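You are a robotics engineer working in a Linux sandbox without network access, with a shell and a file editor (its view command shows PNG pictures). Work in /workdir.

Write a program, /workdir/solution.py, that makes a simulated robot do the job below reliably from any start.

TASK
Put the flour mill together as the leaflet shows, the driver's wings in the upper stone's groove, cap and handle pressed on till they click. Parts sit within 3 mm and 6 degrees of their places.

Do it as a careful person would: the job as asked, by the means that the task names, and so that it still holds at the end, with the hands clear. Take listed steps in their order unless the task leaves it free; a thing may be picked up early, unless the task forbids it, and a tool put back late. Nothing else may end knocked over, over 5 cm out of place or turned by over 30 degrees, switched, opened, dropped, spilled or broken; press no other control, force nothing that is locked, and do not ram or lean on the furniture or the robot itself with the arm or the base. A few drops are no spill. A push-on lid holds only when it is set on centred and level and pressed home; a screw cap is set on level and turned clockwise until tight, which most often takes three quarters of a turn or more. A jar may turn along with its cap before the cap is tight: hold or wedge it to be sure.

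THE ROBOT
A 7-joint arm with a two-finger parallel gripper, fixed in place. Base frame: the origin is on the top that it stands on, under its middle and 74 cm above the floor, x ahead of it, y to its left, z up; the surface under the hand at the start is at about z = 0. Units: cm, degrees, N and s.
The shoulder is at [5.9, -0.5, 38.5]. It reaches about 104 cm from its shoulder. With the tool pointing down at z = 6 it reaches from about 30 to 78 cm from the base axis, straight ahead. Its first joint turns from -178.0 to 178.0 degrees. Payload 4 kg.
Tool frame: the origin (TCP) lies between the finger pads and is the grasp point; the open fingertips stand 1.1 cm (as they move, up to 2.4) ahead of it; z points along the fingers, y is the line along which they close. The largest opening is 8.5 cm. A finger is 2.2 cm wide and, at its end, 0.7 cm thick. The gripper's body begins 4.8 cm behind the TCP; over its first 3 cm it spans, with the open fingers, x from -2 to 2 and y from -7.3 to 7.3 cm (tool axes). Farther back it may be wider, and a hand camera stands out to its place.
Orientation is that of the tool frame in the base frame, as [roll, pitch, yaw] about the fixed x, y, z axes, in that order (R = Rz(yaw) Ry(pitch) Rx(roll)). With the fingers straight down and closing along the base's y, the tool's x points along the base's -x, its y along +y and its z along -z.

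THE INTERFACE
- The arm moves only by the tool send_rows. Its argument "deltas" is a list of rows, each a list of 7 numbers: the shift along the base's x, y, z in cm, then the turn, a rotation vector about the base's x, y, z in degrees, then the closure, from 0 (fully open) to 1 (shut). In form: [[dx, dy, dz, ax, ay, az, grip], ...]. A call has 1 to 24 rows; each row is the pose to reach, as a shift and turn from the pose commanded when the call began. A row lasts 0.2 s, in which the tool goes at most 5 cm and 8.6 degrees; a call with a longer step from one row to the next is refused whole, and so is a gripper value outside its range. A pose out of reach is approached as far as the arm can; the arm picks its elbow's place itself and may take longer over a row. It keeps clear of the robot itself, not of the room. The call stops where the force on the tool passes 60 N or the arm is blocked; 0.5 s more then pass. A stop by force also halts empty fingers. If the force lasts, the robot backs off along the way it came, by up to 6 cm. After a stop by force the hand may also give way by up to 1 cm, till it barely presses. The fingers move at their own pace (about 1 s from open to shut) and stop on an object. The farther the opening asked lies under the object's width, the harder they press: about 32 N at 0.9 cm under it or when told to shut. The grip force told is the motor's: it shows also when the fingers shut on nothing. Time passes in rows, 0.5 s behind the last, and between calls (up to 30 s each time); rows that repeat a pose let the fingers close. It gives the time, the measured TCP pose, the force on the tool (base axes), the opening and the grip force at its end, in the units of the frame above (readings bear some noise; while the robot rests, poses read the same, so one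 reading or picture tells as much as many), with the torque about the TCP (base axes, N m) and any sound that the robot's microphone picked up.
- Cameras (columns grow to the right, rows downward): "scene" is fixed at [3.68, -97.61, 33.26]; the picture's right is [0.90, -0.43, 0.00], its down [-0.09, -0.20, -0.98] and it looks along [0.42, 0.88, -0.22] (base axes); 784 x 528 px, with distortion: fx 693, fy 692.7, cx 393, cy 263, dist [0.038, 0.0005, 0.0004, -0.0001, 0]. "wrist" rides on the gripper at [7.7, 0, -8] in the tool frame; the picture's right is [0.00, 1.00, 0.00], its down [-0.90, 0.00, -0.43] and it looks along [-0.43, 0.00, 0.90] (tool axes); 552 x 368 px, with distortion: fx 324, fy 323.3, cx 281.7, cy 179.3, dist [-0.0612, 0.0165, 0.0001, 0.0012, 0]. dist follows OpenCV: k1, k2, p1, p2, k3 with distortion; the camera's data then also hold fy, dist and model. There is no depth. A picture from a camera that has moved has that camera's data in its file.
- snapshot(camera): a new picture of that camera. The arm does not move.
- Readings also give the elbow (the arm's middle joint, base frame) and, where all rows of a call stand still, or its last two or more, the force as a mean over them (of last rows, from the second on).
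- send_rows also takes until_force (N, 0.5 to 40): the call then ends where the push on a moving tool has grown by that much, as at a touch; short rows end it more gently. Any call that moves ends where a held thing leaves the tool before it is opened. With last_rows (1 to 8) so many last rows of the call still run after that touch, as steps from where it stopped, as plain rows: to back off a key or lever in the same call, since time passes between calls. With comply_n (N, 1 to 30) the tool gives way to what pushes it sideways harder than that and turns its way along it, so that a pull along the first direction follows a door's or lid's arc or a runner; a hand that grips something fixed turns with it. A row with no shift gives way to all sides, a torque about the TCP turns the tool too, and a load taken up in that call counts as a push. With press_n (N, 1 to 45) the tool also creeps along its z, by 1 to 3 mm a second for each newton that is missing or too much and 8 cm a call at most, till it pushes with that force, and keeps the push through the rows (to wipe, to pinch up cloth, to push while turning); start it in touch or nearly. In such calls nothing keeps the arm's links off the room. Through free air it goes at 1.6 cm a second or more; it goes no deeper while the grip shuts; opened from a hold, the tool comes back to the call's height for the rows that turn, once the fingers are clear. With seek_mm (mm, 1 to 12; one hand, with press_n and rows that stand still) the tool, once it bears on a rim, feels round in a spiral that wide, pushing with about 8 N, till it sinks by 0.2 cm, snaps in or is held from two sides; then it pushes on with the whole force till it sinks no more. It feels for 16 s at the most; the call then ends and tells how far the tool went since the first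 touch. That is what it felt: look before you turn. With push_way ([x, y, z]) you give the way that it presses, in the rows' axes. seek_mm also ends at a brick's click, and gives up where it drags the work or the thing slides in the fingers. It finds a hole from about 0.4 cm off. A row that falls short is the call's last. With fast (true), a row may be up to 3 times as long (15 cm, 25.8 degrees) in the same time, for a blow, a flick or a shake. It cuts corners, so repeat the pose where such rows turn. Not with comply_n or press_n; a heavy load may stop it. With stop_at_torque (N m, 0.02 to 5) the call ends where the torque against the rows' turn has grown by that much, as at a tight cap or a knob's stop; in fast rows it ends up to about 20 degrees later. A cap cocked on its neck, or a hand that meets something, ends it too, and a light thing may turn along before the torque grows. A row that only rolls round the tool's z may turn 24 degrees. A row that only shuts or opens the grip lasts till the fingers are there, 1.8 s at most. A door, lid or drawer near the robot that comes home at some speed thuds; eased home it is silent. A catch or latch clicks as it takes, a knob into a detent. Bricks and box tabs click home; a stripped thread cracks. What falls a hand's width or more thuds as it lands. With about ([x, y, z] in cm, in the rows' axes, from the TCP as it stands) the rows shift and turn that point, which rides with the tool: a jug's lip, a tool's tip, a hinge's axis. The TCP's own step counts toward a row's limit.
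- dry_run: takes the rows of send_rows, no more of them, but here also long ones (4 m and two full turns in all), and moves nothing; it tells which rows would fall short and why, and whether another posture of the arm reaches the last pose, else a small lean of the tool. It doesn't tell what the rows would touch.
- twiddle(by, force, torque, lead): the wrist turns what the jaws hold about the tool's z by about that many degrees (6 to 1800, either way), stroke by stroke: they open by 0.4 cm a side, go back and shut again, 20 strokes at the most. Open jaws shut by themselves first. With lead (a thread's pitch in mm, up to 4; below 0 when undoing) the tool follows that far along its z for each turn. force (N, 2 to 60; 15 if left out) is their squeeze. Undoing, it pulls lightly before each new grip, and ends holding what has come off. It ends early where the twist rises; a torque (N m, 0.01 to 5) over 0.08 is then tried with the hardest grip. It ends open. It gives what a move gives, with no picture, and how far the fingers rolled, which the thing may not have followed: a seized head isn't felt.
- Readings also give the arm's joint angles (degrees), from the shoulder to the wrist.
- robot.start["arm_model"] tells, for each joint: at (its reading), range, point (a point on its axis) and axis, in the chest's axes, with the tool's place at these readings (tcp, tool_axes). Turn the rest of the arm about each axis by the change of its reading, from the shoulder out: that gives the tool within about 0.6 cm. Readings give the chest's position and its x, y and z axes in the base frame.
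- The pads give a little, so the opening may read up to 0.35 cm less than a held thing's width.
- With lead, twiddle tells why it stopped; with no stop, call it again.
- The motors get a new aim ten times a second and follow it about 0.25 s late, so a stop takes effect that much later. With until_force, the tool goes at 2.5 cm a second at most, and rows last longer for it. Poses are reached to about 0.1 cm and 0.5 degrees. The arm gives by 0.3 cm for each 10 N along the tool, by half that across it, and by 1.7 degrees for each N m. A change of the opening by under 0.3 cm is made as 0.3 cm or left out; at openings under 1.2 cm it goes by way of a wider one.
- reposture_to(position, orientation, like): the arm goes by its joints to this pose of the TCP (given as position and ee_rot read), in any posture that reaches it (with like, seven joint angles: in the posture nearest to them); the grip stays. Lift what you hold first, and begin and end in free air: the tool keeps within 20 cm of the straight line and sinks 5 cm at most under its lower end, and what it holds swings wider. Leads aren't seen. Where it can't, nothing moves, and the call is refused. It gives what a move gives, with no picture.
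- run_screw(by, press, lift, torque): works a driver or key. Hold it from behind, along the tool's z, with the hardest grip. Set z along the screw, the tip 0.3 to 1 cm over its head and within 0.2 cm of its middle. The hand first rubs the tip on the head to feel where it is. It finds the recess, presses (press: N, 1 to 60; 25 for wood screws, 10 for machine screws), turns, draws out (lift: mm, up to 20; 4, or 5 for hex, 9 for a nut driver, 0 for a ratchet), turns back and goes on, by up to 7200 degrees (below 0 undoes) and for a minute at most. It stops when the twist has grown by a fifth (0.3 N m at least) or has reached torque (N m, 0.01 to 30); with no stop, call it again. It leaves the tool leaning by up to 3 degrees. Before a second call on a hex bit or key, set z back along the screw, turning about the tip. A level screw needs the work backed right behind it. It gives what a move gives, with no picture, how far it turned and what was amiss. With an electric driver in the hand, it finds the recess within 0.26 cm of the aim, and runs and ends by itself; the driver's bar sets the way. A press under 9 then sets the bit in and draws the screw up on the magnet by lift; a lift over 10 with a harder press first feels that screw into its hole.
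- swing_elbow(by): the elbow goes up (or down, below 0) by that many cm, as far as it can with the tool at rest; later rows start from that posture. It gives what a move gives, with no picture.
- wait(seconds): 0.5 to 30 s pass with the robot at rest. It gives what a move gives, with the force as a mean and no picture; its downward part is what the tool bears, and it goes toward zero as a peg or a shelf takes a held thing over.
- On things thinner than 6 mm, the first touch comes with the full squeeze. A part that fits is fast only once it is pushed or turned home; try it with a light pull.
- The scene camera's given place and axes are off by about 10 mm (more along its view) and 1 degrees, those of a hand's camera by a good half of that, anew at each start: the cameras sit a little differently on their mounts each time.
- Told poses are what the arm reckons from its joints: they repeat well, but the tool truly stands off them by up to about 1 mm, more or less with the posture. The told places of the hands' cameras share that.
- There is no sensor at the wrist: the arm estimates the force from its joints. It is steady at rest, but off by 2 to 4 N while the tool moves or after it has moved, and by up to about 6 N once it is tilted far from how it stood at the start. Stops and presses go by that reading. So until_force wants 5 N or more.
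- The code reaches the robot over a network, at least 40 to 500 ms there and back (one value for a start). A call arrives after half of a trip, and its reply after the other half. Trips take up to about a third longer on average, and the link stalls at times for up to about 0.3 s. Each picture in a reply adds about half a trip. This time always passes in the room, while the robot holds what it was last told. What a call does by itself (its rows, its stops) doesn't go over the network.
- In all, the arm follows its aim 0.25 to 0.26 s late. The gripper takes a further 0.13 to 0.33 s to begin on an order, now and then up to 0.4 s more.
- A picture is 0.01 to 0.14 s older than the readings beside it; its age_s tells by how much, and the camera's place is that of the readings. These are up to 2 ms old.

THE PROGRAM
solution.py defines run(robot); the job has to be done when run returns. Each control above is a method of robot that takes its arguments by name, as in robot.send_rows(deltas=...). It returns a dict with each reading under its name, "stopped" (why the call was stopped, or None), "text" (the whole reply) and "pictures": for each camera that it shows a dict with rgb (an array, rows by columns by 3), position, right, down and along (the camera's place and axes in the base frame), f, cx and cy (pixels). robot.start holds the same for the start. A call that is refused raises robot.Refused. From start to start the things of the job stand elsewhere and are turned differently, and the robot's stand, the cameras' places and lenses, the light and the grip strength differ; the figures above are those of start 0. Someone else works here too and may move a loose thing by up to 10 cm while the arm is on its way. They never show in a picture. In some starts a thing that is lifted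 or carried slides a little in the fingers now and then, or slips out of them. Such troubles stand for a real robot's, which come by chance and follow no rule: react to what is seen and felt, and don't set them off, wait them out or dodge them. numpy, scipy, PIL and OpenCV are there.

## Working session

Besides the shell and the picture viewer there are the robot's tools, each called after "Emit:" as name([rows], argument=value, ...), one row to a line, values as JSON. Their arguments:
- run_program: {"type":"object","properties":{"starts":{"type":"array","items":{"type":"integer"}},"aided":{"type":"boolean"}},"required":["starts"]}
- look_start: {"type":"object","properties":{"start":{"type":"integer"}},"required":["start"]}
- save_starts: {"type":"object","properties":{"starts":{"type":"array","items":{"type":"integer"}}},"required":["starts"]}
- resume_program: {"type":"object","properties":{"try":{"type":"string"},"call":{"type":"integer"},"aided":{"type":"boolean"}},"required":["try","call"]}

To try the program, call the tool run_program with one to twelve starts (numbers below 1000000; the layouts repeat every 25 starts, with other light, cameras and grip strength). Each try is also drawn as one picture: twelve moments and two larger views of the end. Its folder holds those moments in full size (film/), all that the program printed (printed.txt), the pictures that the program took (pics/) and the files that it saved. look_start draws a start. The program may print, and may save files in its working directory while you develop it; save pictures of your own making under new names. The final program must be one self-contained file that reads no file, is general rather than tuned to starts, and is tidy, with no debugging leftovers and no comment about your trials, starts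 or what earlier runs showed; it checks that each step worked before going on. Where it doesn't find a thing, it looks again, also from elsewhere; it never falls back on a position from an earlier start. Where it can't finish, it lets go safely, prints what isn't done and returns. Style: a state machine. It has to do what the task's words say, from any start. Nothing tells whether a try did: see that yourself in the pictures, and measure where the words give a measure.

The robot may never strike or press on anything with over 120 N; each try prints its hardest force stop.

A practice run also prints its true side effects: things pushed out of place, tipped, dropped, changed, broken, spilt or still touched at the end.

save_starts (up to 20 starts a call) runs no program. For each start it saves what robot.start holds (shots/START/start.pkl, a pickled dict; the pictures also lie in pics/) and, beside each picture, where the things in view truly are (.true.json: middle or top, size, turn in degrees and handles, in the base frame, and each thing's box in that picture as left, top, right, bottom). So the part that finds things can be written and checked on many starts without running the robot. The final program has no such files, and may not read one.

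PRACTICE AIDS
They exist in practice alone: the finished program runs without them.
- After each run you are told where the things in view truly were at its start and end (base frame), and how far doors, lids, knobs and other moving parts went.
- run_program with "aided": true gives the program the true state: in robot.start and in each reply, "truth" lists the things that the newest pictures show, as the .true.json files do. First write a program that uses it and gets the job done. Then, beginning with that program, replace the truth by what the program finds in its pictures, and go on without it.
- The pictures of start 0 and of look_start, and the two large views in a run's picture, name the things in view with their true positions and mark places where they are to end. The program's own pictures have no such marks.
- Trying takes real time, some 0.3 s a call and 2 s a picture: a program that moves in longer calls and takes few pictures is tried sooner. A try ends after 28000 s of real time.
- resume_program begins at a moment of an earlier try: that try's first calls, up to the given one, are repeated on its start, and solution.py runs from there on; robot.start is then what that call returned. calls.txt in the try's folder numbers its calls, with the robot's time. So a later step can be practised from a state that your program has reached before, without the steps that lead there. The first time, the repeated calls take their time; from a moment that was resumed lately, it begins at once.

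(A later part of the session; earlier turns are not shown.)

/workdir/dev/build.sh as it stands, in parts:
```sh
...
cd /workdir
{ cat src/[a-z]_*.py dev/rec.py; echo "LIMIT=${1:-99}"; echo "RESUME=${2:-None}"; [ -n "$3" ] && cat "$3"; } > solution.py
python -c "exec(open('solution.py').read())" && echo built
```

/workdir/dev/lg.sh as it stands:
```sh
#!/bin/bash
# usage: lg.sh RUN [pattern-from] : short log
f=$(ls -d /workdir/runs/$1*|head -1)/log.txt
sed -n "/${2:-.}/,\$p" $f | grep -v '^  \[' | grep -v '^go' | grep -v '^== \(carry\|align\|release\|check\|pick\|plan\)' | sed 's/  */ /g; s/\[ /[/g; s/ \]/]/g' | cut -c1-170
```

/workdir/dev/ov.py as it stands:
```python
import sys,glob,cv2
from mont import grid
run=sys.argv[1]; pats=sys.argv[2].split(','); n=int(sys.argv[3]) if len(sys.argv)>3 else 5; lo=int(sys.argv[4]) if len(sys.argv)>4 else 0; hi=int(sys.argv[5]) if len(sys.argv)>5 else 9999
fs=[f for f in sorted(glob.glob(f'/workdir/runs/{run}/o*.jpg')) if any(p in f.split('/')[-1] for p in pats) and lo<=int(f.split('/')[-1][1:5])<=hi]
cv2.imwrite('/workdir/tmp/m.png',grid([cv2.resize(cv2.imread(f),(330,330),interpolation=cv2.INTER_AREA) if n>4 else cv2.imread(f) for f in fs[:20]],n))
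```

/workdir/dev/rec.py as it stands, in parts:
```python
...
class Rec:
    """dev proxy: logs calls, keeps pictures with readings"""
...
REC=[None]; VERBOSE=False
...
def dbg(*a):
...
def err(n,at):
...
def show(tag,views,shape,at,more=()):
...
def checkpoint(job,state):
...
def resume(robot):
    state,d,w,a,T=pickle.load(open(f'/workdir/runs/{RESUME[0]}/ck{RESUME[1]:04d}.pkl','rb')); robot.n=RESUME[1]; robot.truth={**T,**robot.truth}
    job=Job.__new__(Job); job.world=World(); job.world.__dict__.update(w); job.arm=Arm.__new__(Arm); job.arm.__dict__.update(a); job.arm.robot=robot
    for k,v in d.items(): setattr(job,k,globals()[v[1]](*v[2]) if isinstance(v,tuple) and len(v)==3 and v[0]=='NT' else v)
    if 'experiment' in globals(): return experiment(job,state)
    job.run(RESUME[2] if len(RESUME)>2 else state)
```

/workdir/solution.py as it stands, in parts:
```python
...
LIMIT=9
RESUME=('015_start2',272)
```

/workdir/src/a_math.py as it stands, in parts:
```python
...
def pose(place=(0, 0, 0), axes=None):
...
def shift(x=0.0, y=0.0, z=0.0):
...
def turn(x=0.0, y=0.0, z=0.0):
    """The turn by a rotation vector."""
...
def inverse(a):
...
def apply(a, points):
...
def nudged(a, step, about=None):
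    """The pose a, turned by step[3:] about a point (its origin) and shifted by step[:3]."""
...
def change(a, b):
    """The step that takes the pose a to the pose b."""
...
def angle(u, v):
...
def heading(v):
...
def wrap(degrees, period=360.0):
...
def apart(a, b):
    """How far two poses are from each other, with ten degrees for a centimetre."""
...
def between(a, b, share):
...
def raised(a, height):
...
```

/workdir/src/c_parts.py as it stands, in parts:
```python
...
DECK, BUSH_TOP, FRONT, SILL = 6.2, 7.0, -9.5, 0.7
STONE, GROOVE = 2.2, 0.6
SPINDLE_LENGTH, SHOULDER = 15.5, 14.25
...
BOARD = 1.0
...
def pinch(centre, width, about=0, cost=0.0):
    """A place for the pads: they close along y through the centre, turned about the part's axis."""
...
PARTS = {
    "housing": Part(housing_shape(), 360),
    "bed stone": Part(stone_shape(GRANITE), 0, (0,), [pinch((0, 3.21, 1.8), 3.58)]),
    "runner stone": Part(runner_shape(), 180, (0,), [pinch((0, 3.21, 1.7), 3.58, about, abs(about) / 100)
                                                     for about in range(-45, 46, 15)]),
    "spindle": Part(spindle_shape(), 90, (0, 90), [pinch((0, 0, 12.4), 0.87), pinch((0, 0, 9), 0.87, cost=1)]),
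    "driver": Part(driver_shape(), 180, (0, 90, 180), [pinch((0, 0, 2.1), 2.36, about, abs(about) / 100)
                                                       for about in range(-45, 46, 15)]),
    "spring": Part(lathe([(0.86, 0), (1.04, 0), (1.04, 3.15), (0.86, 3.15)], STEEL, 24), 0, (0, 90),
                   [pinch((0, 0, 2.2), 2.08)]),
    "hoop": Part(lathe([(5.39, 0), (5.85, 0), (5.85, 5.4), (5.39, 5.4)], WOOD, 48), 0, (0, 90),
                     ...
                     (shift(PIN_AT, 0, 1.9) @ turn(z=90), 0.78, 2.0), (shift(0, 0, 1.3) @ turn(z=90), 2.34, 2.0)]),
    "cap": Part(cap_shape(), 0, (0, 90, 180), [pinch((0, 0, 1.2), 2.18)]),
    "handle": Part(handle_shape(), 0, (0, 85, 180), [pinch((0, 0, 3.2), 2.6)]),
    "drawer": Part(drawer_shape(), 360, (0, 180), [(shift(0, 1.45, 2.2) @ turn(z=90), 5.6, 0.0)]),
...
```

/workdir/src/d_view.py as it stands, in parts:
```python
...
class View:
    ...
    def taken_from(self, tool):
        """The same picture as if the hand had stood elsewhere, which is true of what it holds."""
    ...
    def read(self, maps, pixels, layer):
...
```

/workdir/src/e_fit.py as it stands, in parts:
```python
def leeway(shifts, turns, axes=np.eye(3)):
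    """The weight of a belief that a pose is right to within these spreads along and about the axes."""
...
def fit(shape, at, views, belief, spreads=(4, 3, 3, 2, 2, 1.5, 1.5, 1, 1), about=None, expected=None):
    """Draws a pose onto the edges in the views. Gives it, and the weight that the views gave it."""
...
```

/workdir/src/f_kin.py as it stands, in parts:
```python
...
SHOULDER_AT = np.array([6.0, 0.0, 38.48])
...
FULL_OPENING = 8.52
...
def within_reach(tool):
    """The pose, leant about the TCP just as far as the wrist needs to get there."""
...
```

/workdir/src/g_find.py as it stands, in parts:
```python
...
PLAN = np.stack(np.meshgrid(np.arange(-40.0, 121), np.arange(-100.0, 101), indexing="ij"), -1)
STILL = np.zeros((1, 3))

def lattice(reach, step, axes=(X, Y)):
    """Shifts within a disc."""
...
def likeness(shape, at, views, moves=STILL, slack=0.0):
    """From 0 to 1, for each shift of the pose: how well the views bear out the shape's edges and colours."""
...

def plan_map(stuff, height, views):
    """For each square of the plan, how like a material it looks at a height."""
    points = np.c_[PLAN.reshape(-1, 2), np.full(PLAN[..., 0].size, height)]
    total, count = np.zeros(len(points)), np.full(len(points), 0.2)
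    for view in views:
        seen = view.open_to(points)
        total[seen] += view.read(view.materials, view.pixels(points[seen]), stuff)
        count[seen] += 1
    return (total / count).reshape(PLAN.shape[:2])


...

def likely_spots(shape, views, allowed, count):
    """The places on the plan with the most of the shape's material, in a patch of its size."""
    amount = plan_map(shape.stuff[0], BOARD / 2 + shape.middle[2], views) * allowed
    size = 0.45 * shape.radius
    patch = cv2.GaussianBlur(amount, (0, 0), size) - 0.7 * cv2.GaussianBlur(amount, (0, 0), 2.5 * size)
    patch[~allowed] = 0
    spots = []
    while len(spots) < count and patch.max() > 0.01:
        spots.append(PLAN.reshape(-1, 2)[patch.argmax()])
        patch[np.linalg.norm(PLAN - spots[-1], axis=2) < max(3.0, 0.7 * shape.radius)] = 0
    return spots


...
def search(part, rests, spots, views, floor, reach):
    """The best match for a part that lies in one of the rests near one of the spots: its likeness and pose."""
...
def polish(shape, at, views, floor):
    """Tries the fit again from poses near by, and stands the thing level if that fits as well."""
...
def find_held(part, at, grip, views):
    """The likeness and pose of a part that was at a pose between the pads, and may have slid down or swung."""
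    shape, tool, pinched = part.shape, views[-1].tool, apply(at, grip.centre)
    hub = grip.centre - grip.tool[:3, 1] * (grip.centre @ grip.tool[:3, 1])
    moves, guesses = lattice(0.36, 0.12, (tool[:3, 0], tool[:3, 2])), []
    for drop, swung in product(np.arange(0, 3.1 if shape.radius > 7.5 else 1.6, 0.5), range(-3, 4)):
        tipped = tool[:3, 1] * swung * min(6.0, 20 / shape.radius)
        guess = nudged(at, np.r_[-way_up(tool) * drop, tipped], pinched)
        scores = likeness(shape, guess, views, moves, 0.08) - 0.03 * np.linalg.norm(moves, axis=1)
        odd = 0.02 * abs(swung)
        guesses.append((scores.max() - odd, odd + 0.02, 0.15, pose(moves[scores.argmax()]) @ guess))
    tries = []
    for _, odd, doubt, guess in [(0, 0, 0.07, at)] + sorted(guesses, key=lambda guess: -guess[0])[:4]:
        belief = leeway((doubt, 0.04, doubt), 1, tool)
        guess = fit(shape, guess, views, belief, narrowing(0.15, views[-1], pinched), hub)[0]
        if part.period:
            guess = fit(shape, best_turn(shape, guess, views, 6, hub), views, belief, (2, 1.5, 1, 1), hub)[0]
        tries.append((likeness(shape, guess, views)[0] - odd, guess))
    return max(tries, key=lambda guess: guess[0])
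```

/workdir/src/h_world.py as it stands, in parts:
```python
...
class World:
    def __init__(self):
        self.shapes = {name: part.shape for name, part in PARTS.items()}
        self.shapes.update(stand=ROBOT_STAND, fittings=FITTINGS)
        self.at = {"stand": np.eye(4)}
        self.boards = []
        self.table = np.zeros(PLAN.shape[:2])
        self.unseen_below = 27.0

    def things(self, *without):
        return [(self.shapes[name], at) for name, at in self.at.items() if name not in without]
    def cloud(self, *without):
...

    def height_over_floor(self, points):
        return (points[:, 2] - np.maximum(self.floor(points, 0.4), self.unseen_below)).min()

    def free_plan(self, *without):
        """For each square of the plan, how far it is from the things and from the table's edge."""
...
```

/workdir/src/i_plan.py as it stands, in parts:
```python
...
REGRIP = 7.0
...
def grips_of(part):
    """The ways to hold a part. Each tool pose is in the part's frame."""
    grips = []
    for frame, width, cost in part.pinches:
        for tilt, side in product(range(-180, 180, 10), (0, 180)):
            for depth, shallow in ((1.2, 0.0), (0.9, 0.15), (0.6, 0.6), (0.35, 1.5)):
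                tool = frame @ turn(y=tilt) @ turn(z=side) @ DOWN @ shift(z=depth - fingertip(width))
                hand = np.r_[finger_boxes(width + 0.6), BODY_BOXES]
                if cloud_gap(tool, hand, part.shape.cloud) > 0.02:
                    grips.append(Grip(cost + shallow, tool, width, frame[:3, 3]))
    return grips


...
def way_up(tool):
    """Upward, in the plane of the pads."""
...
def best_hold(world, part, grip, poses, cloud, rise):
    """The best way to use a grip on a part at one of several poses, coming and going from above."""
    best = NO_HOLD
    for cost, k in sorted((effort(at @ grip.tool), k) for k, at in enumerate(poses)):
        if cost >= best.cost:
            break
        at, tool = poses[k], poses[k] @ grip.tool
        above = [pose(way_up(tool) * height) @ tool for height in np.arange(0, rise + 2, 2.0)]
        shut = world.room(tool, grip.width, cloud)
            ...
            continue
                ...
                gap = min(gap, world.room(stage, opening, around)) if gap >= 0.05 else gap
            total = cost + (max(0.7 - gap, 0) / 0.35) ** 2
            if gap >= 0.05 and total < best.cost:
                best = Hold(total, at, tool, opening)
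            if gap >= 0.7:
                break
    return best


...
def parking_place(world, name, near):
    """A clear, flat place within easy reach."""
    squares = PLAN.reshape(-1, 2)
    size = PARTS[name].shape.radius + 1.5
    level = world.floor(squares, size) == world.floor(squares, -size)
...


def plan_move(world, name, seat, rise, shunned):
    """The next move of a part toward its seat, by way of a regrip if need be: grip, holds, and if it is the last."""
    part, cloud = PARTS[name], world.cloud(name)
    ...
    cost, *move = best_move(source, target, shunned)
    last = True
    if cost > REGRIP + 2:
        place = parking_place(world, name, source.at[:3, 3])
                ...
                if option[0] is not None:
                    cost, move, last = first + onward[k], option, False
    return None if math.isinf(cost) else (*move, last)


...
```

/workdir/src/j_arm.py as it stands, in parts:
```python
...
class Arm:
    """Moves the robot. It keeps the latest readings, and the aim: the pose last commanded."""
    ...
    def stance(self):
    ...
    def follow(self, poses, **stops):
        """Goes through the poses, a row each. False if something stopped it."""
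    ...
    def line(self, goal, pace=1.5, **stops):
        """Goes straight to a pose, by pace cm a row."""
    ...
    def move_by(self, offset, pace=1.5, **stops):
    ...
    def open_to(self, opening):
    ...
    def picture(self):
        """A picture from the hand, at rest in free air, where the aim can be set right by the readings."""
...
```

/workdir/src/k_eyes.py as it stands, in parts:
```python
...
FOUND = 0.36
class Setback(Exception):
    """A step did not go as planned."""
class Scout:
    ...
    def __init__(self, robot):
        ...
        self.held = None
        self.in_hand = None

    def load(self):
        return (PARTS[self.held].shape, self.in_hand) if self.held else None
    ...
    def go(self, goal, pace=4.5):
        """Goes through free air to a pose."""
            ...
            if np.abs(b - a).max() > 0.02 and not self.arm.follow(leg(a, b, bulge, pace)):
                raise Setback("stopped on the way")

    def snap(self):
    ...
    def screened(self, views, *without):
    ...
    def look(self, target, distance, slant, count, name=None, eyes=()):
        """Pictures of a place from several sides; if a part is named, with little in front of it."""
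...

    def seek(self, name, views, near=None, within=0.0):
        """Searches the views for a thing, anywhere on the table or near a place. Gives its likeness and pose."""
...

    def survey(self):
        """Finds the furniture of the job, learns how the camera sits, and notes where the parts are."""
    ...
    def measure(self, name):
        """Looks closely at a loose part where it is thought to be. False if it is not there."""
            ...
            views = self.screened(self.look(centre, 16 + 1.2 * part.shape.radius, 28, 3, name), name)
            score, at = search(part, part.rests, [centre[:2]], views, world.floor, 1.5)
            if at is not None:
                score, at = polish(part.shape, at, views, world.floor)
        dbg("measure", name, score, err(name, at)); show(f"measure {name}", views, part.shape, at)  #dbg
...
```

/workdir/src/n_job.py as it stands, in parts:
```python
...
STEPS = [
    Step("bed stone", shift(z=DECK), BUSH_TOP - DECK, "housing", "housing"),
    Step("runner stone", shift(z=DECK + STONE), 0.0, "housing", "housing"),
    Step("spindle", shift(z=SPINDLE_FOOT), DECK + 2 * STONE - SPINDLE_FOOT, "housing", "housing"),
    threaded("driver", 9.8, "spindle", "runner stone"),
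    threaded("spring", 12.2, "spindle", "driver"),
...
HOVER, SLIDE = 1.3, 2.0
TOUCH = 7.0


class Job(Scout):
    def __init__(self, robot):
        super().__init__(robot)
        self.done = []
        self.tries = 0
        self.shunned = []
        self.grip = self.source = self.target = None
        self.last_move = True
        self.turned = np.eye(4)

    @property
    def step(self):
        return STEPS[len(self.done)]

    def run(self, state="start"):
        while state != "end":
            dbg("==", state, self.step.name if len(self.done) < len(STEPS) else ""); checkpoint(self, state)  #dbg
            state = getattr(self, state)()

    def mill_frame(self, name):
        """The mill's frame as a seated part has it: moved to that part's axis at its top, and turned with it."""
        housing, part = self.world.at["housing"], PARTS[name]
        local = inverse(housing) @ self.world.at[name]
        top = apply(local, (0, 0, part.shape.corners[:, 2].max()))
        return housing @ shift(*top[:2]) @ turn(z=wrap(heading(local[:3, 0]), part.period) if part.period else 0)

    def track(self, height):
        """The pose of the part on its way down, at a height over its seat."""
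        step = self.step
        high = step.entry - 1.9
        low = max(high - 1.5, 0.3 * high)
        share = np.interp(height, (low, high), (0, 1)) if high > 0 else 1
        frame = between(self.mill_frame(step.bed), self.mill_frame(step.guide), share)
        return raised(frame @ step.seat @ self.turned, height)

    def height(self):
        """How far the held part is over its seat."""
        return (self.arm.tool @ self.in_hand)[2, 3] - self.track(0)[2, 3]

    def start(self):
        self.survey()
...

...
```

View /workdir/tmp/m.png

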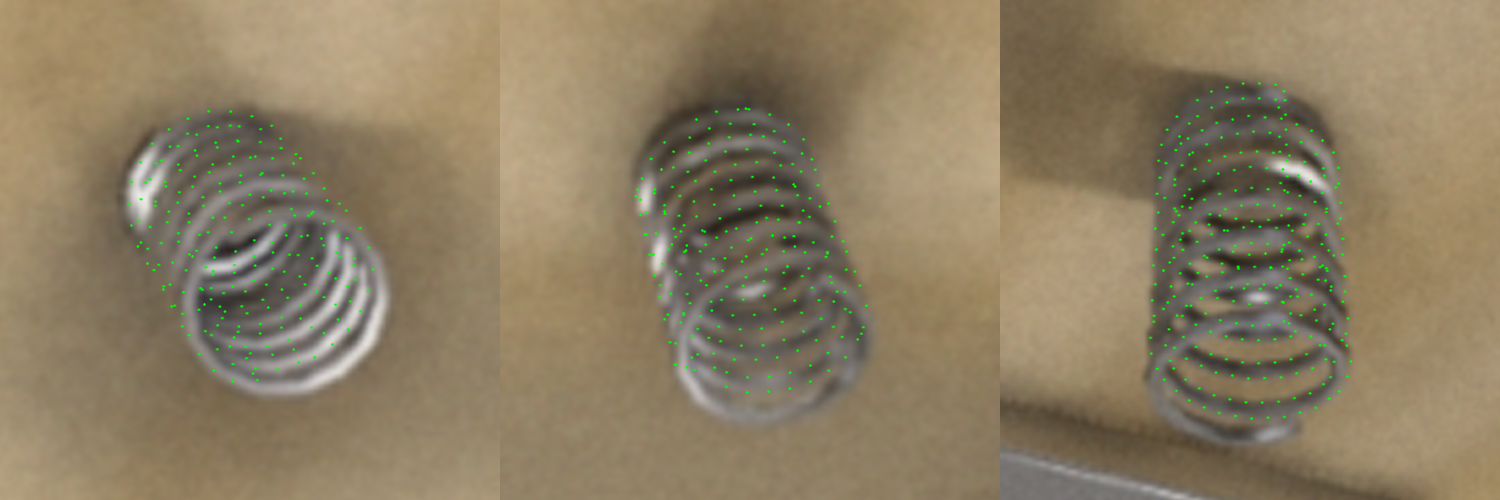

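```bash
cd /workdir && python - <<'E'
def sub(p,*pairs):
    s=open(p).read()
    for a,b in zip(pairs[::2],pairs[1::2]):
        assert a in s,(p,a); s=s.replace(a,b)
    open(p,'w').write(s)
open('dev/sub.py','w').write('''def sub(p,*pairs):
    p='/workdir/src/'+p; s=open(p).read()
    for a,b in zip(pairs[::2],pairs[1::2]):
        assert a in s,(p,a); s=s.replace(a,b)
    open(p,'w').write(s)
def cut(p,a,b,new):
    p='/workdir/src/'+p; s=open(p).read(); i=s.index(a); j=s.index(b,i+1) if b else len(s)
    open(p,'w').write(s[:i]+new+s[j:])
''')
exec(open('dev/sub.py').read())
sub('c_parts.py','[(0.86, 0), (1.04, 0), (1.04, 3.15), (0.86, 3.15)]','[(0.81, 0), (0.97, 0), (0.97, 3.17), (0.81, 3.17)]',
    'pinch((0, 0, 2.2), 2.08)','pinch((0, 0, 2.7), 2.06)','pinch((0, 0, 1.2), 2.18)','pinch((0, 0, 1.4), 2.18)',
    'pinch((0, 0, 3.2), 2.6)','pinch((0, 0, 3.7), 2.6)','pinch((0, 0, 12.4), 0.87)','pinch((0, 0, 12.6), 0.87)',
    'pinch((0, 3.21, 1.7), 3.58, about','pinch((0, 3.21, 1.8), 3.58, about')
sub('i_plan.py','((1.2, 0.0), (0.9, 0.15), (0.6, 0.6), (0.35, 1.5))','((2.0, 0.0), (1.6, 0.2), (1.25, 0.6), (0.95, 1.2), (0.65, 2.0), (0.35, 3.2))',
    '(max(0.7 - gap, 0) / 0.35) ** 2','(max(0.6 - gap, 0) / 0.28) ** 2','if gap >= 0.7:','if gap >= 0.6:','if cost > REGRIP + 2:','if cost > REGRIP + 4:')
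cut('g_find.py','    for drop, swung in product','    tries = []','''    lever = np.cross(apply(at, shape.cloud.mean(0)) - pinched, -Z) @ tool[:3, 1]
    for drop, swung in product(np.arange(0, 2.6, 0.5), range(6 if abs(lever) > 0.8 else 1)):
        tipped = tool[:3, 1] * np.sign(lever) * swung * min(6.0, 20 / shape.radius)
        guess = nudged(at, np.r_[-way_up(tool) * drop, tipped], pinched)
        scores = likeness(shape, guess, views, moves, 0.08) - 0.05 * np.linalg.norm(moves, axis=1)
        odd = 0.01 * swung + 0.02
        guesses.append((scores.max() - odd, odd, 0.1, pose(moves[scores.argmax()]) @ guess))
''')
sub('g_find.py','''def plan_map(stuff, height, views):
    """For each square of the plan, how like a material it looks at a height."""
    points = np.c_[PLAN.reshape(-1, 2), np.full(PLAN[..., 0].size, height)]''','''def plan_map(stuff, heights, views):
    """For each square of the plan, how like a material it looks at its height."""
    points = np.c_[SQUARES, np.zeros(len(SQUARES)) + heights]''',
'STILL = np','SQUARES = PLAN.reshape(-1, 2)\nSTILL = np',
'def likely_spots(shape, views, allowed, count):','def likely_spots(shape, views, floor, allowed, count):',
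'plan_map(shape.stuff[0], BOARD / 2 + shape.middle[2], views)','plan_map(shape.stuff[0], floor(SQUARES, 0.0) + min(shape.middle[2], 0.7 * shape.radius), views)',
'spots.append(PLAN.reshape(-1, 2)[patch.argmax()])','spots.append(SQUARES[patch.argmax()])')
sub('i_plan.py','    squares = PLAN.reshape(-1, 2)\n','','squares','SQUARES')
sub('h_world.py','''    def height_over_floor''','''    def ledge(self, points, margin=0.0):
        """The height of the floor, or of the mill, on which a loose thing would lie at each point."""
        height = self.floor(points, margin)
        if "housing" in self.at:
            local = (points[:, :2] - self.at["housing"][:2, 3]) @ self.at["housing"][:2, :2]
            height[(np.abs(local + (0, 1.25)) < np.array([8.5, 8.25]) + margin).all(1)] = DECK
            height[np.linalg.norm(local, axis=1) < 5 + margin] = self.pile
        return height

    def height_over_floor''','        self.unseen_below = 27.0\n','        self.unseen_below = 27.0\n        self.pile = DECK\n')
cut('k_eyes.py','    def seek(self','    def survey','''    def seek(self, name, views, region=True):
        """Searches the views for a thing, in a region of the plan. Gives its likeness and pose."""
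        part, world = PARTS[name], self.world
        large = part.shape.radius > 10
        allowed = (world.free_plan(name, *self.passed_over) > (1.0 if name != "leaflet" else 0.0)) & region
        if name == "board":
            allowed &= world.floor(SQUARES).reshape(allowed.shape) == 0
        floor = (lambda points, margin: np.zeros(len(points))) if large else world.ledge
        spots = likely_spots(part.shape, self.screened(views, name), floor, allowed, 3 if large else 4)
        score, at = search(part, part.rests, spots, views, floor, max(3.0, 0.45 * part.shape.radius))
        dbg("seek", name, score, err(name, at))  #dbg
        return score, at

''')
sub('k_eyes.py','        self.in_hand = None\n','        self.in_hand = None\n        self.passed_over = ()\n',
'score, at = search(part, part.rests, [centre[:2]], views, world.floor, 1.5)','score, at = search(part, part.rests, [centre[:2]], views, world.ledge, 2.0) if views else (0.0, None)',
'polish(part.shape, at, views, world.floor)','polish(part.shape, at, views, world.ledge)',
'raise Setback("stopped on the way")','raise Setback("stopped on the way: " + self.arm.stopped)')
s=open('src/k_eyes.py').read()
s+='''
    def find(self, name):
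        """Looks for a part that is not where it was thought to be: round about there, then all over the table."""
        world = self.world
        last = world.at.pop(name, None)
        grid = SQUARES[(SQUARES % 28 == 0).all(1) & (world.table.ravel() > 0)]
        grid = grid[np.abs(np.linalg.norm(grid - SHOULDER_AT[:2], axis=1) - 60) < 42]
        rounds = [(sorted(grid, key=heading), 1, world.table > -1)]
        if last is not None:
            rounds.insert(0, ([last[:2, 3]], 3, np.linalg.norm(PLAN - last[:2, 3], axis=2) < 20))
        for places, count, region in rounds:
            views = [view for x, y in places for view in self.look((x, y, 2.0), 38, 20, count)]
            for _ in range(3):
                score, at = self.seek(name, views, region)
                if score < FOUND - 0.1:
                    break
                world.at[name] = at
                if self.measure(name):
                    return True
                region = region & (np.linalg.norm(PLAN - apply(at, PARTS[name].shape.middle)[:2], axis=2) > 4)
                del world.at[name]
        return False
'''
open('src/k_eyes.py','w').write(s)

cut('n_job.py','class Job(Scout)',None,'''class Job(Scout):
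    """Each state is a method that does one thing, checks it, and names the next state."""

    def __init__(self, robot):
        super().__init__(robot)
        self.done = []
        self.setbacks = 0
        self.shunned = []
        self.grip = self.source = self.target = None
        self.parking = False
        self.turned, self.drop = np.eye(4), 0.0

    @property
    def step(self):
        return STEPS[len(self.done)]

    @property
    def entry(self):
        return 0.0 if self.parking else self.step.entry

    def run(self, state="start"):
        while state != "end":
            dbg("==", state, self.step.name if len(self.done) < len(STEPS) else ""); checkpoint(self, state)  #dbg
            try:
                state = getattr(self, state)()
            except (Setback, self.arm.robot.Refused) as setback:
                dbg("!! setback", state, setback)  #dbg
                self.setbacks += 1
                state = "recover" if self.setbacks <= MOST_SETBACKS else "give_up"

    def mill_frame(self, name):
        """The mill's frame as a seated part has it: moved to that part's axis at its top, and turned with it."""
        housing, part = self.world.at["housing"], PARTS[name]
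        local = inverse(housing) @ self.world.at[name]
        top = apply(local, (0, 0, part.shape.corners[:, 2].max()))
        return housing @ shift(*top[:2]) @ turn(z=wrap(heading(local[:3, 0]), part.period) if part.period else 0)

    def track(self, height):
        """The pose of the part on its way down, at a height over its seat."""
        if self.parking:
            return raised(self.target.at, height)
        step = self.step
        high = step.entry - 1.9
        low = max(high - 1.5, 0.3 * high)
        share = np.interp(height, (low, high), (0, 1)) if high > 0 else 1
        frame = between(self.mill_frame(step.bed), self.mill_frame(step.guide), share)
        return raised(frame @ step.seat @ self.turned, height)

    def height(self):
        """How far the held part is over its seat."""
        return (self.arm.tool @ self.in_hand)[2, 3] - self.track(0)[2, 3]

    def on_mill(self, at):
        """Whether a part at this pose is over the place where it belongs."""
        seat = self.world.at["housing"] @ self.step.seat
        return np.linalg.norm(at[:2, 3] - seat[:2, 3]) < 2.5 and at[2, 3] > seat[2, 3] - 1.5

    def holding(self):
        return abs(self.arm.opening - self.grip.width) < max(0.25, 0.15 * self.grip.width)

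    def must_hold(self):
        if not self.holding():
            raise Setback("it is not in the fingers")

    def start(self):
        self.survey()
        return "locate"

    def locate(self):
        if len(self.done) >= LIMIT: return "end"  #dbg
        name = self.step.name
        self.passed_over = ("housing", *self.done)
        if not (name in self.world.at and self.measure(name) or self.find(name)):
            raise Setback("it is not to be seen")
        return "plan"

    def plan(self):
        name = self.step.name
        seat = self.world.at["housing"] @ self.step.seat
        self.drop = HOOP_DROP if name == "hoop" and not self.on_mill(self.world.at[name]) else 0.0
        move = plan_move(self.world, name, raised(seat, self.drop), self.step.entry + HOVER, self.shunned)
        if move is None:
            raise Setback("no grip will do")
        self.grip, self.source, self.target, self.parking = move
        self.turned = inverse(raised(seat, self.drop)) @ self.target.at
        dbg("plan", self.grip.cost, self.grip.tool[:3, 3], self.source.cost, stance(self.source.tool), self.source.opening, self.target.cost, stance(self.target.tool), self.target.opening, self.parking)  #dbg
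        return "pick"

    def pick(self):
        name, arm, grip = self.step.name, self.arm, self.grip
        shape, at = PARTS[name].shape, self.source.at
        up = way_up(self.source.tool)
        clear = self.entry + HOVER + SLIDE - (at[2, 3] - self.track(0)[2, 3]) if self.on_mill(at) else 0.0
        self.go(within_reach(pose(up * max(5.0, clear)) @ self.source.tool))
        arm.open_to(self.source.opening)
        views = self.screened([self.snap()], name)
        at = fit(shape, at, views, leeway((0.1, 0.1, 0.04), (0.3, 0.3, 1)), (3, 2, 1.5, 1, 1))[0]
        moves = lattice(2.0, 0.2)
        scores = likeness(shape, at, views, moves)
        dbg("before pick", likeness(shape, at, views), scores.max(), change(self.source.at, at)); show("pick", views, shape, at)  #dbg
        if scores[np.linalg.norm(moves, axis=1) < 0.3].max() < max(0.22, scores.max() - 0.08):
            raise Setback("it has moved")
        tool = at @ grip.tool
        if not (arm.line(pose(up * 3) @ tool, 1.0, until_force=12) and arm.line(tool, 0.3, until_force=9)):
            if apart(arm.tool, tool) > 0.45:
                self.shunned.append(grip)
                raise Setback("the fingers met something")
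        arm.open_to(0)
        off = apply(inverse(arm.tool), tool[:3, 3])
        dbg("gripped", arm.opening, grip.width, off)  #dbg
        if not self.holding():
            self.shunned.append(grip)
            raise Setback("the fingers did not close on it")
        self.held, self.in_hand = name, shift(off[0], 0, off[2]) @ inverse(grip.tool)
        arm.move_by(up * max(6.0, clear), 0.6)
        self.must_hold()
        return "carry"

    def see_held(self, earlier=()):
        """Finds how the part sits between the pads, from a new picture and earlier ones. Gives the picture."""
        part, view = PARTS[self.held], self.snap()
        self.must_hold()
        views = [each.taken_from(view.tool) for each in earlier] + self.screened([view], self.held)
        score, at = find_held(part, view.tool @ self.in_hand, self.grip, views)
        dbg("held", score, change(view.tool @ self.in_hand @ pose(self.grip.centre), at @ pose(self.grip.centre)), err(self.held, at)); show("held", views[-1:], part.shape, at)  #dbg
        self.in_hand = inverse(view.tool) @ at
        return view

    def see_guide(self, views):
        """Sets the place of the guide right, by the pictures that also show the held part."""
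        name, world = self.step.guide, self.world
        shape, before = PARTS[name].shape, world.at[name]
        if name == "spindle":
            self.see_spindle(views, 0.3)
        else:
            belief = leeway((0.08, 0.08, 0.02), (0.05, 0.05, 0.3))
            world.at[name] = fit(shape, before, self.screened(views, name), belief, (3, 2, 1.5, 1, 1))[0]
        dbg("guide", likeness(shape, world.at[name], views), change(before @ shift(z=shape.corners[:, 2].max()), world.at[name] @ shift(z=shape.corners[:, 2].max())), err(name, world.at[name])); show("guide", views[-1:], shape, world.at[name])  #dbg

    def see_spindle(self, views, lean):
        """Finds how the seated spindle leans and is turned."""
        shape, at = PARTS["spindle"].shape, self.world.at["spindle"]
        views, belief = self.screened(views, "spindle"), leeway((0.02, 0.02, 0.03), (lean, lean, 3 * lean))
        starts = [nudged(at, np.r_[0, 0, 0, step]) for step in lattice(1.5 * lean, 1.0)]
        fits = [fit(shape, start, views, belief, (3, 2, 1.5, 1, 1), STILL[0], at)[0] for start in starts]
        self.world.at["spindle"] = max(fits, key=lambda at: likeness(shape, at, views)[0])

    def carry(self):
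        self.go(within_reach(self.track(self.entry + HOVER + SLIDE) @ inverse(self.in_hand)), 3.0)
        return "align"

    def align(self):
        views = [self.see_held()]
        for _ in range(3):
            self.arm.line(self.track(self.entry + HOVER) @ inverse(self.in_hand), 0.5)
            before = self.in_hand
            views = [views[-1], self.see_held(views[-1:])]
            if apart(before, self.in_hand) < 0.3:
                break
        if not self.parking:
            self.see_guide(views)
        self.arm.line(self.track(self.entry + 0.7) @ inverse(self.in_hand), 0.3, until_force=TOUCH)
        return "insert"

    def descend(self, down_to, aside):
        """Lowers the held part along its track, a little aside of it, till it touches. False if it did."""
        start = self.height()
        heights = np.linspace(start, down_to, 2 + int(abs(start - down_to) / 0.14))[1:]
        fading = np.clip((heights + 1) / start, 0, 1) if start > 1 else np.ones(len(heights))
        poses = [nudged(self.track(height), aside * share) for height, share in zip(heights, fading)]
        free = self.arm.follow([at @ inverse(self.in_hand) for at in poses], until_force=TOUCH)
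        dbg("  descend", free, self.height(), aside, self.arm.force, self.arm.clicks)  #dbg
        self.must_hold()
        return free

    def insert(self):
        """Lowers the part to its seat. Where it catches, lifts it a hair and tries again beside that place."""
        aside, pecks, caught = np.zeros(6), 0, math.inf
        for _ in range(MOST_PECKS):
            if self.descend(self.drop or -1.0, aside) or self.height() < self.drop + SEATED:
                return "release"
            if self.height() < caught - 0.4:
                pecks = 0
            if pecks % 8 == 0:
                self.see_held()
                if self.height() < self.drop + SEATED or self.parking:
                    return "release"
            caught, pecks = self.height(), pecks + 1
            spread = (0.13 if caught > self.entry - 0.5 else 0.06) * math.sqrt(pecks)
            aside = np.r_[apply(turn(z=137.5 * pecks), (spread, 0, 0)), 0, 0, (0, 1, -1)[pecks % 3] * min(pecks / 2, 5)]
            self.arm.move_by((0, 0, 0.35), 0.35)
            self.arm.line(nudged(self.track(caught + 0.35), aside) @ inverse(self.in_hand), 0.3)
        raise Setback("it does not go in")

    def let_go(self):
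        arm, name = self.arm, self.held
        self.world.at[name] = arm.tool @ self.in_hand
        arm.open_to(self.target.opening)
        self.held = None
        arm.move_by(way_up(arm.tool) * max(5.0, self.entry + 1.0), 0.8)
        arm.open_to(FULL_OPENING)

    def release(self):
        self.let_go()
        return "locate" if self.parking else "check"

    def check(self):
        """Looks whether the part sits in its place."""
        name, world = self.step.name, self.world
        shape, left_at = PARTS[name].shape, world.at[name]
        world.at[name] = seat = self.track(0)
        centre = apply(seat, shape.middle)
        if "spindle" in self.done + [name] and name != "drawer":
            centre = (centre + apply(world.at["spindle"], (0, 0, SPINDLE_LENGTH))) / 2
        views = self.screened(self.look(centre, 22, 38, 3, name), name)
        guesses = []
        for height in np.arange(0, self.entry + 1, 0.4):
            moves = lattice(0.6, 0.15)
            scores = likeness(shape, self.track(height), views, moves, 0.1)
            guesses.append((scores.max(), pose(moves[scores.argmax()]) @ self.track(height)))
        starts = [left_at, seat] + [at for _, at in sorted(guesses, key=lambda guess: -guess[0])[:2]]
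        fits = [fit(shape, at, views, leeway(0.3, 3), (3, 2, 2, 1.5, 1.5, 1, 1))[0] for at in starts]
        score, at = max(((likeness(shape, at, views)[0], at) for at in fits), key=lambda guess: guess[0])
        world.at[name] = at
        if "spindle" in self.done + [name]:
            self.see_spindle(views, 1.0)
            dbg("spindle", change(np.eye(4), inverse(world.at["housing"]) @ world.at["spindle"]), err("spindle", world.at["spindle"]))  #dbg
        dbg("check", score, self.misfit(self.step), err(name, at)); show("check", views, shape, at, [(PARTS["spindle"].shape, world.at["spindle"])])  #dbg
        if score < FOUND - 0.08:
            world.at[name] = left_at
            raise Setback("it is not on the mill")
        if not self.sits(self.step):
            self.setbacks += 1
            return "plan" if self.setbacks <= MOST_SETBACKS else "give_up"
        self.done.append(name)
        self.setbacks, self.shunned = 0, []
        world.pile = DECK + STONE * min(len(self.done), 2)
        return "locate"

    def misfit(self, step):
        """How far a part's middle is beside and above its place, and how far the part is tipped and turned."""
        part = PARTS[step.name]
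        local = inverse(self.world.at["housing"] @ step.seat) @ self.world.at[step.name]
        off = apply(local, part.shape.middle) - part.shape.middle
        turned = wrap(heading(local[:3, 0]), part.period) if part.period else 0.0
        return np.array([math.hypot(*off[:2]), off[2], angle(local[:3, 2], Z), turned])

    def sits(self, step):
        return DEV or (np.abs(self.misfit(step)) < (0.25, 0.28, 5, 5)).all()

    def recover(self):
        """Gets the hand clear after a setback, and goes on from what it has or has not in its fingers."""
        arm, name = self.arm, self.step.name
        if self.held and self.holding():
            arm.move_by(Z * np.clip(self.entry + HOVER + SLIDE - self.height(), 2, 16), 0.6, until_force=15)
            return "carry"
        fell_on_mill = False
        if self.held:
            at = arm.tool @ self.in_hand
            fell_on_mill, self.held = self.on_mill(at), None
            self.world.at[name] = raised(at, self.world.ledge(at[None, :3, 3])[0] - at[2, 3])
        if arm.opening < FULL_OPENING - 0.5:
            arm.open_to(max(arm.opening, min(self.grip.width + 0.8, FULL_OPENING)))
            arm.move_by(way_up(arm.tool) * 6, 0.8, until_force=15)
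            arm.open_to(FULL_OPENING)
        return "check" if fell_on_mill else "locate"

    def give_up(self):
        print("Not done:", ", ".join(step.name for step in STEPS[len(self.done):]))
        return "end"


def run(robot):
    robot = REC[0] = Rec(robot)  #dbg
    if RESUME: return resume(robot)  #dbg
    Job(robot).run()
''')
sub('n_job.py','TOUCH = 7.0\n','TOUCH, SEATED, HOOP_DROP = 7.0, 0.35, 1.2\nMOST_SETBACKS, MOST_PECKS = 8, 30\nDEV = True\n')
sub('i_plan.py','and if it is the last."""','and if it parks."""','    last = True\n','    parks = False\n','cost, move, last = first + onward[k], option, False','cost, move, parks = first + onward[k], option, True','(*move, last)','(*move, parks)')
s=open('dev/rec.py').read()
s=s.replace("job=Job.__new__(Job); job.world=World();","job=Job(robot);").replace("job.arm=Arm.__new__(Arm); ","")
open('dev/rec.py','w').write(s)
E
sed -i 's/MOST_PECKS = 8, 30/MOST_PECKS = 4, 10/' src/n_job.py; dev/build.sh 9 "('015_start2',272)"
```

```text
built
```

Emit:
resume_program(try="015_start2", call=272, aided=true)

```text
start 2: the program ran to its end; ended at 1266 s after 329 calls; force stops 0; side effects: none; picture: runs/017_start2/film.png
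truly, at the start (base frame, cm): flour mill housing middle [53.6, -11.7, 3.5], turned 49.0 degrees; bed stone middle [48.0, -32.6, 2.1], turned -168.0 degrees; runner stone middle [29.7, -42.8, 2.1], turned -53.0 degrees; wooden hoop middle [16.5, -22.4, 3.4], turned -32.0 degrees; flour drawer middle [36.0, -20.3, 2.9], turned 37.0 degrees; spindle middle [67.5, 19.4, 8.8], turned 45.0 degrees; winged driver middle [67.5, -0.4, 2.2], turned 45.0 degrees; short spring middle [78.1, 6.0, 2.6], turned 117.0 degrees; hopper middle [60.8, 7.8, 3.3], turned 45.0 degrees; bearing bar middle [73.8, -4.0, 1.9], turned 45.0 degrees; mill crank middle [81.1, 11.6, 2.5], turned 147.0 degrees; crank handle middle [71.2, 10.2, 2.2], turned 46.0 degrees; spindle cap middle [87.5, 4.8, 2.0], turned 24.0 degrees; millstone board middle [33.9, -29.9, 0.5], turned 37.0 degrees; flour mill leaflet middle [34.0, 11.5, 13.3], turned 43.0 degrees; hopper board middle [71.1, 7.4, 1.9], turned 45.0 degrees
truly, at the end (base frame, cm): flour mill housing middle [53.6, -11.7, 3.5], turned 49.0 degrees; bed stone middle [52.7, -11.0, 7.3], turned 59.0 degrees; runner stone middle [52.7, -11.0, 9.5], turned -128.0 degrees; wooden hoop middle [16.5, -22.4, 3.4], turned -32.0 degrees; flour drawer middle [36.0, -20.3, 2.9], turned 37.0 degrees; spindle middle [52.7, -10.9, 11.8], turned -40.0 degrees; winged driver middle [52.7, -10.9, 11.0], turned 52.0 degrees; short spring middle [69.4, 1.8, 2.0], turned 163.0 degrees; hopper middle [60.8, 7.8, 3.3], turned 45.0 degrees; bearing bar middle [73.8, -4.0, 1.9], turned 45.0 degrees; mill crank middle [81.1, 11.6, 2.5], turned 147.0 degrees; crank handle middle [71.0, 10.4, 2.2], turned 111.0 degrees; spindle cap middle [87.5, 4.8, 2.0], turned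 24.0 degrees
Not done: spring, hoop, hopper, bar, crank, cap, handle, drawer
```

```bash
cd /workdir && dev/lg.sh 017; python dev/ov.py 017_start2 held,check 5
```

```text
== locate spring
measure spring 0.55 at [78.22 6.01 2.68] yaw -6.1 tilt 0.0 ERR [0.12 0.01 0.08] y0.0 t0
plan 0.2 [-0.14 0. 3.5] 0.06 [4.86 72.42 4.59 -9.45 -3.26 109.05] 4.06 1.52 [-13.01 48.02 15.81 -9.76 2.13 77.7] 4.06 False
before pick [0.5] 0.5 [-0.02 -0.03 -0. -0.01 -0.02 -0.]
gripped 2.08 2.06 [0.03 0.06 0.03]
!! setback carry stopped on the way: stopped in row 11: the held thing left the tool; the commanded pose is now the measured one
== recover spring
== locate spring
measure spring 0.11 at [63.48 -6.78 1.63] yaw 138.2 tilt 111.4 ERR [-5.92 -8.58 -0.37] y0.0 t21 ***
seek spring 0.35 at [69.47 1.8 1.91] yaw -14.9 tilt 90.4 ERR [0.07 -0. -0.09] y0.0 t0
measure spring 0.31 at [69.4 1.75 2.11] yaw 165.0 tilt 93.4 ERR [0. -0.05 0.11] y0.0 t3
seek spring 0.27 at [78.6 -21.26 0.82] yaw -38.5 tilt 98.3 ERR [9.2 -23.06 -1.18] y0.0 t8 ***
measure spring 0.28 at [80.57 -20.19 1.27] yaw 44.8 tilt 73.3 ERR [11.17 -21.99 -0.73] y0.0 t-17 ***
seek spring 0.29 at [83.97 -15.76 0.89] yaw 140.3 tilt 84.7 ERR [14.57 -17.56 -1.11] y0.0 t-5 ***
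measure spring 0.23 at [84.64 -15.81 1.37] yaw -0.4 tilt 0.0 ERR [15.24 -17.61 -0.63] y0.0 t-90 ***
seek spring 0.29 at [51.43 66.51 0.52] yaw -47.0 tilt 93.1 ERR [-17.97 64.71 -1.48] y0.0 t3 ***
measure spring 0.23 at [49.27 66.89 1.02] yaw -43.8 tilt 92.8 ERR [-20.13 65.09 -0.98] y0.0 t3 ***
seek spring 0.28 at [28.61 44.48 1.08] yaw -133.8 tilt 68.5 ERR [-40.79 42.68 -0.92] y0.0 t-22 ***
measure spring 0.23 at [28.08 45.45 1.2] yaw -134.0 tilt 100.8 ERR [-41.32 43.65 -0.8] y0.0 t11 ***
seek spring 0.26 at [40.8 55.65 0.71] yaw 140.0 tilt 95.9 ERR [-28.6 53.85 -1.29] y0.0 t6 ***
!! setback locate it is not to be seen
== recover spring
== locate spring
seek spring 0.32 at [69.46 1.84 1.98] yaw -17.4 tilt 91.5 ERR [0.06 0.04 -0.02] y0.0 t2
measure spring 0.27 at [69.48 1.82 2.02] yaw -17.9 tilt 89.0 ERR [0.08 0.02 0.02] y0.0 t-1
seek spring 0.26 at [40.86 55.6 0.81] yaw 140.7 tilt 98.7 ERR [-28.54 53.8 -1.19] y0.0 t9 ***
!! setback locate it is not to be seen
== recover spring
== locate spring
seek spring 0.31 at [41.08 55.96 0.65] yaw 133.6 tilt 89.0 ERR [-28.32 54.16 -1.35] y0.0 t-1 ***
measure spring 0.21 at [40.42 56.68 0.56] yaw -136.3 tilt 79.2 ERR [-28.98 54.88 -1.44] y0.0 t-11 ***
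seek spring 0.3 at [69.46 1.83 1.96] yaw -15.4 tilt 88.6 ERR [0.06 0.03 -0.04] y0.0 t-1
measure spring 0.31 at [69.43 1.8 2.11] yaw 162.9 tilt 93.3 ERR [0.03 -0. 0.11] y0.0 t3
seek spring 0.27 at [47.05 63.04 0.91] yaw 36.5 tilt 99.8 ERR [-22.35 61.24 -1.09] y0.0 t10 ***
measure spring 0.24 at [47.63 63.32 1.43] yaw 45.9 tilt 110.8 ERR [-21.77 61.52 -0.57] y0.0 t21 ***
!! setback locate it is not to be seen
== recover spring
== locate spring
seek spring 0.32 at [50.73 -48.66 1.09] yaw -38.6 tilt 96.3 ERR [-18.67 -50.46 -0.91] y0.0 t6 ***
measure spring 0.2 at [51.24 -50.68 1.01] yaw -48.9 tilt 99.4 ERR [-18.16 -52.48 -0.99] y0.0 t9 ***
seek spring 0.31 at [41.01 56.2 0.58] yaw 120.5 tilt 92.1 ERR [-28.39 54.4 -1.42] y0.0 t2 ***
measure spring 0.26 at [40.85 58.04 1.36] yaw -137.3 tilt 98.7 ERR [-28.55 56.24 -0.64] y0.0 t9 ***
seek spring 0.28 at [47.11 63.08 0.93] yaw 38.8 tilt 101.4 ERR [-22.29 61.28 -1.07] y0.0 t11 ***
measure spring 0.29 at [47.6 63.5 1.06] yaw -138.2 tilt 69.6 ERR [-21.8 61.7 -0.94] y0.0 t-20 ***
!! setback locate it is not to be seen
== give_up springTraceback (most recent call last):
  File "/workdir/dev/ov.py", line 5, in <module>
    cv2.imwrite('/workdir/tmp/m.png',grid([cv2.resize(cv2.imread(f),(330,330),interpolation=cv2.INTER_AREA) if n>4 else cv2.imread(f) for f in fs[:20]],n))
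                                     ~~~~^^^^^^^^^^^^^^^^^^^^^^^^^^^^^^^^^^^^^^^^^^^^^^^^^^^^^^^^^^^^^^^^^^^^^^^^^^^^^^^^^^^^^^^^^^^^^^^^^^^^^^^^^^^^^^^^^
  File "/workdir/dev/mont.py", line 5, in grid
    h=max(i.shape[0] for i in ims); w=max(i.shape[1] for i in ims)
ValueError: max() iterable argument is empty
```

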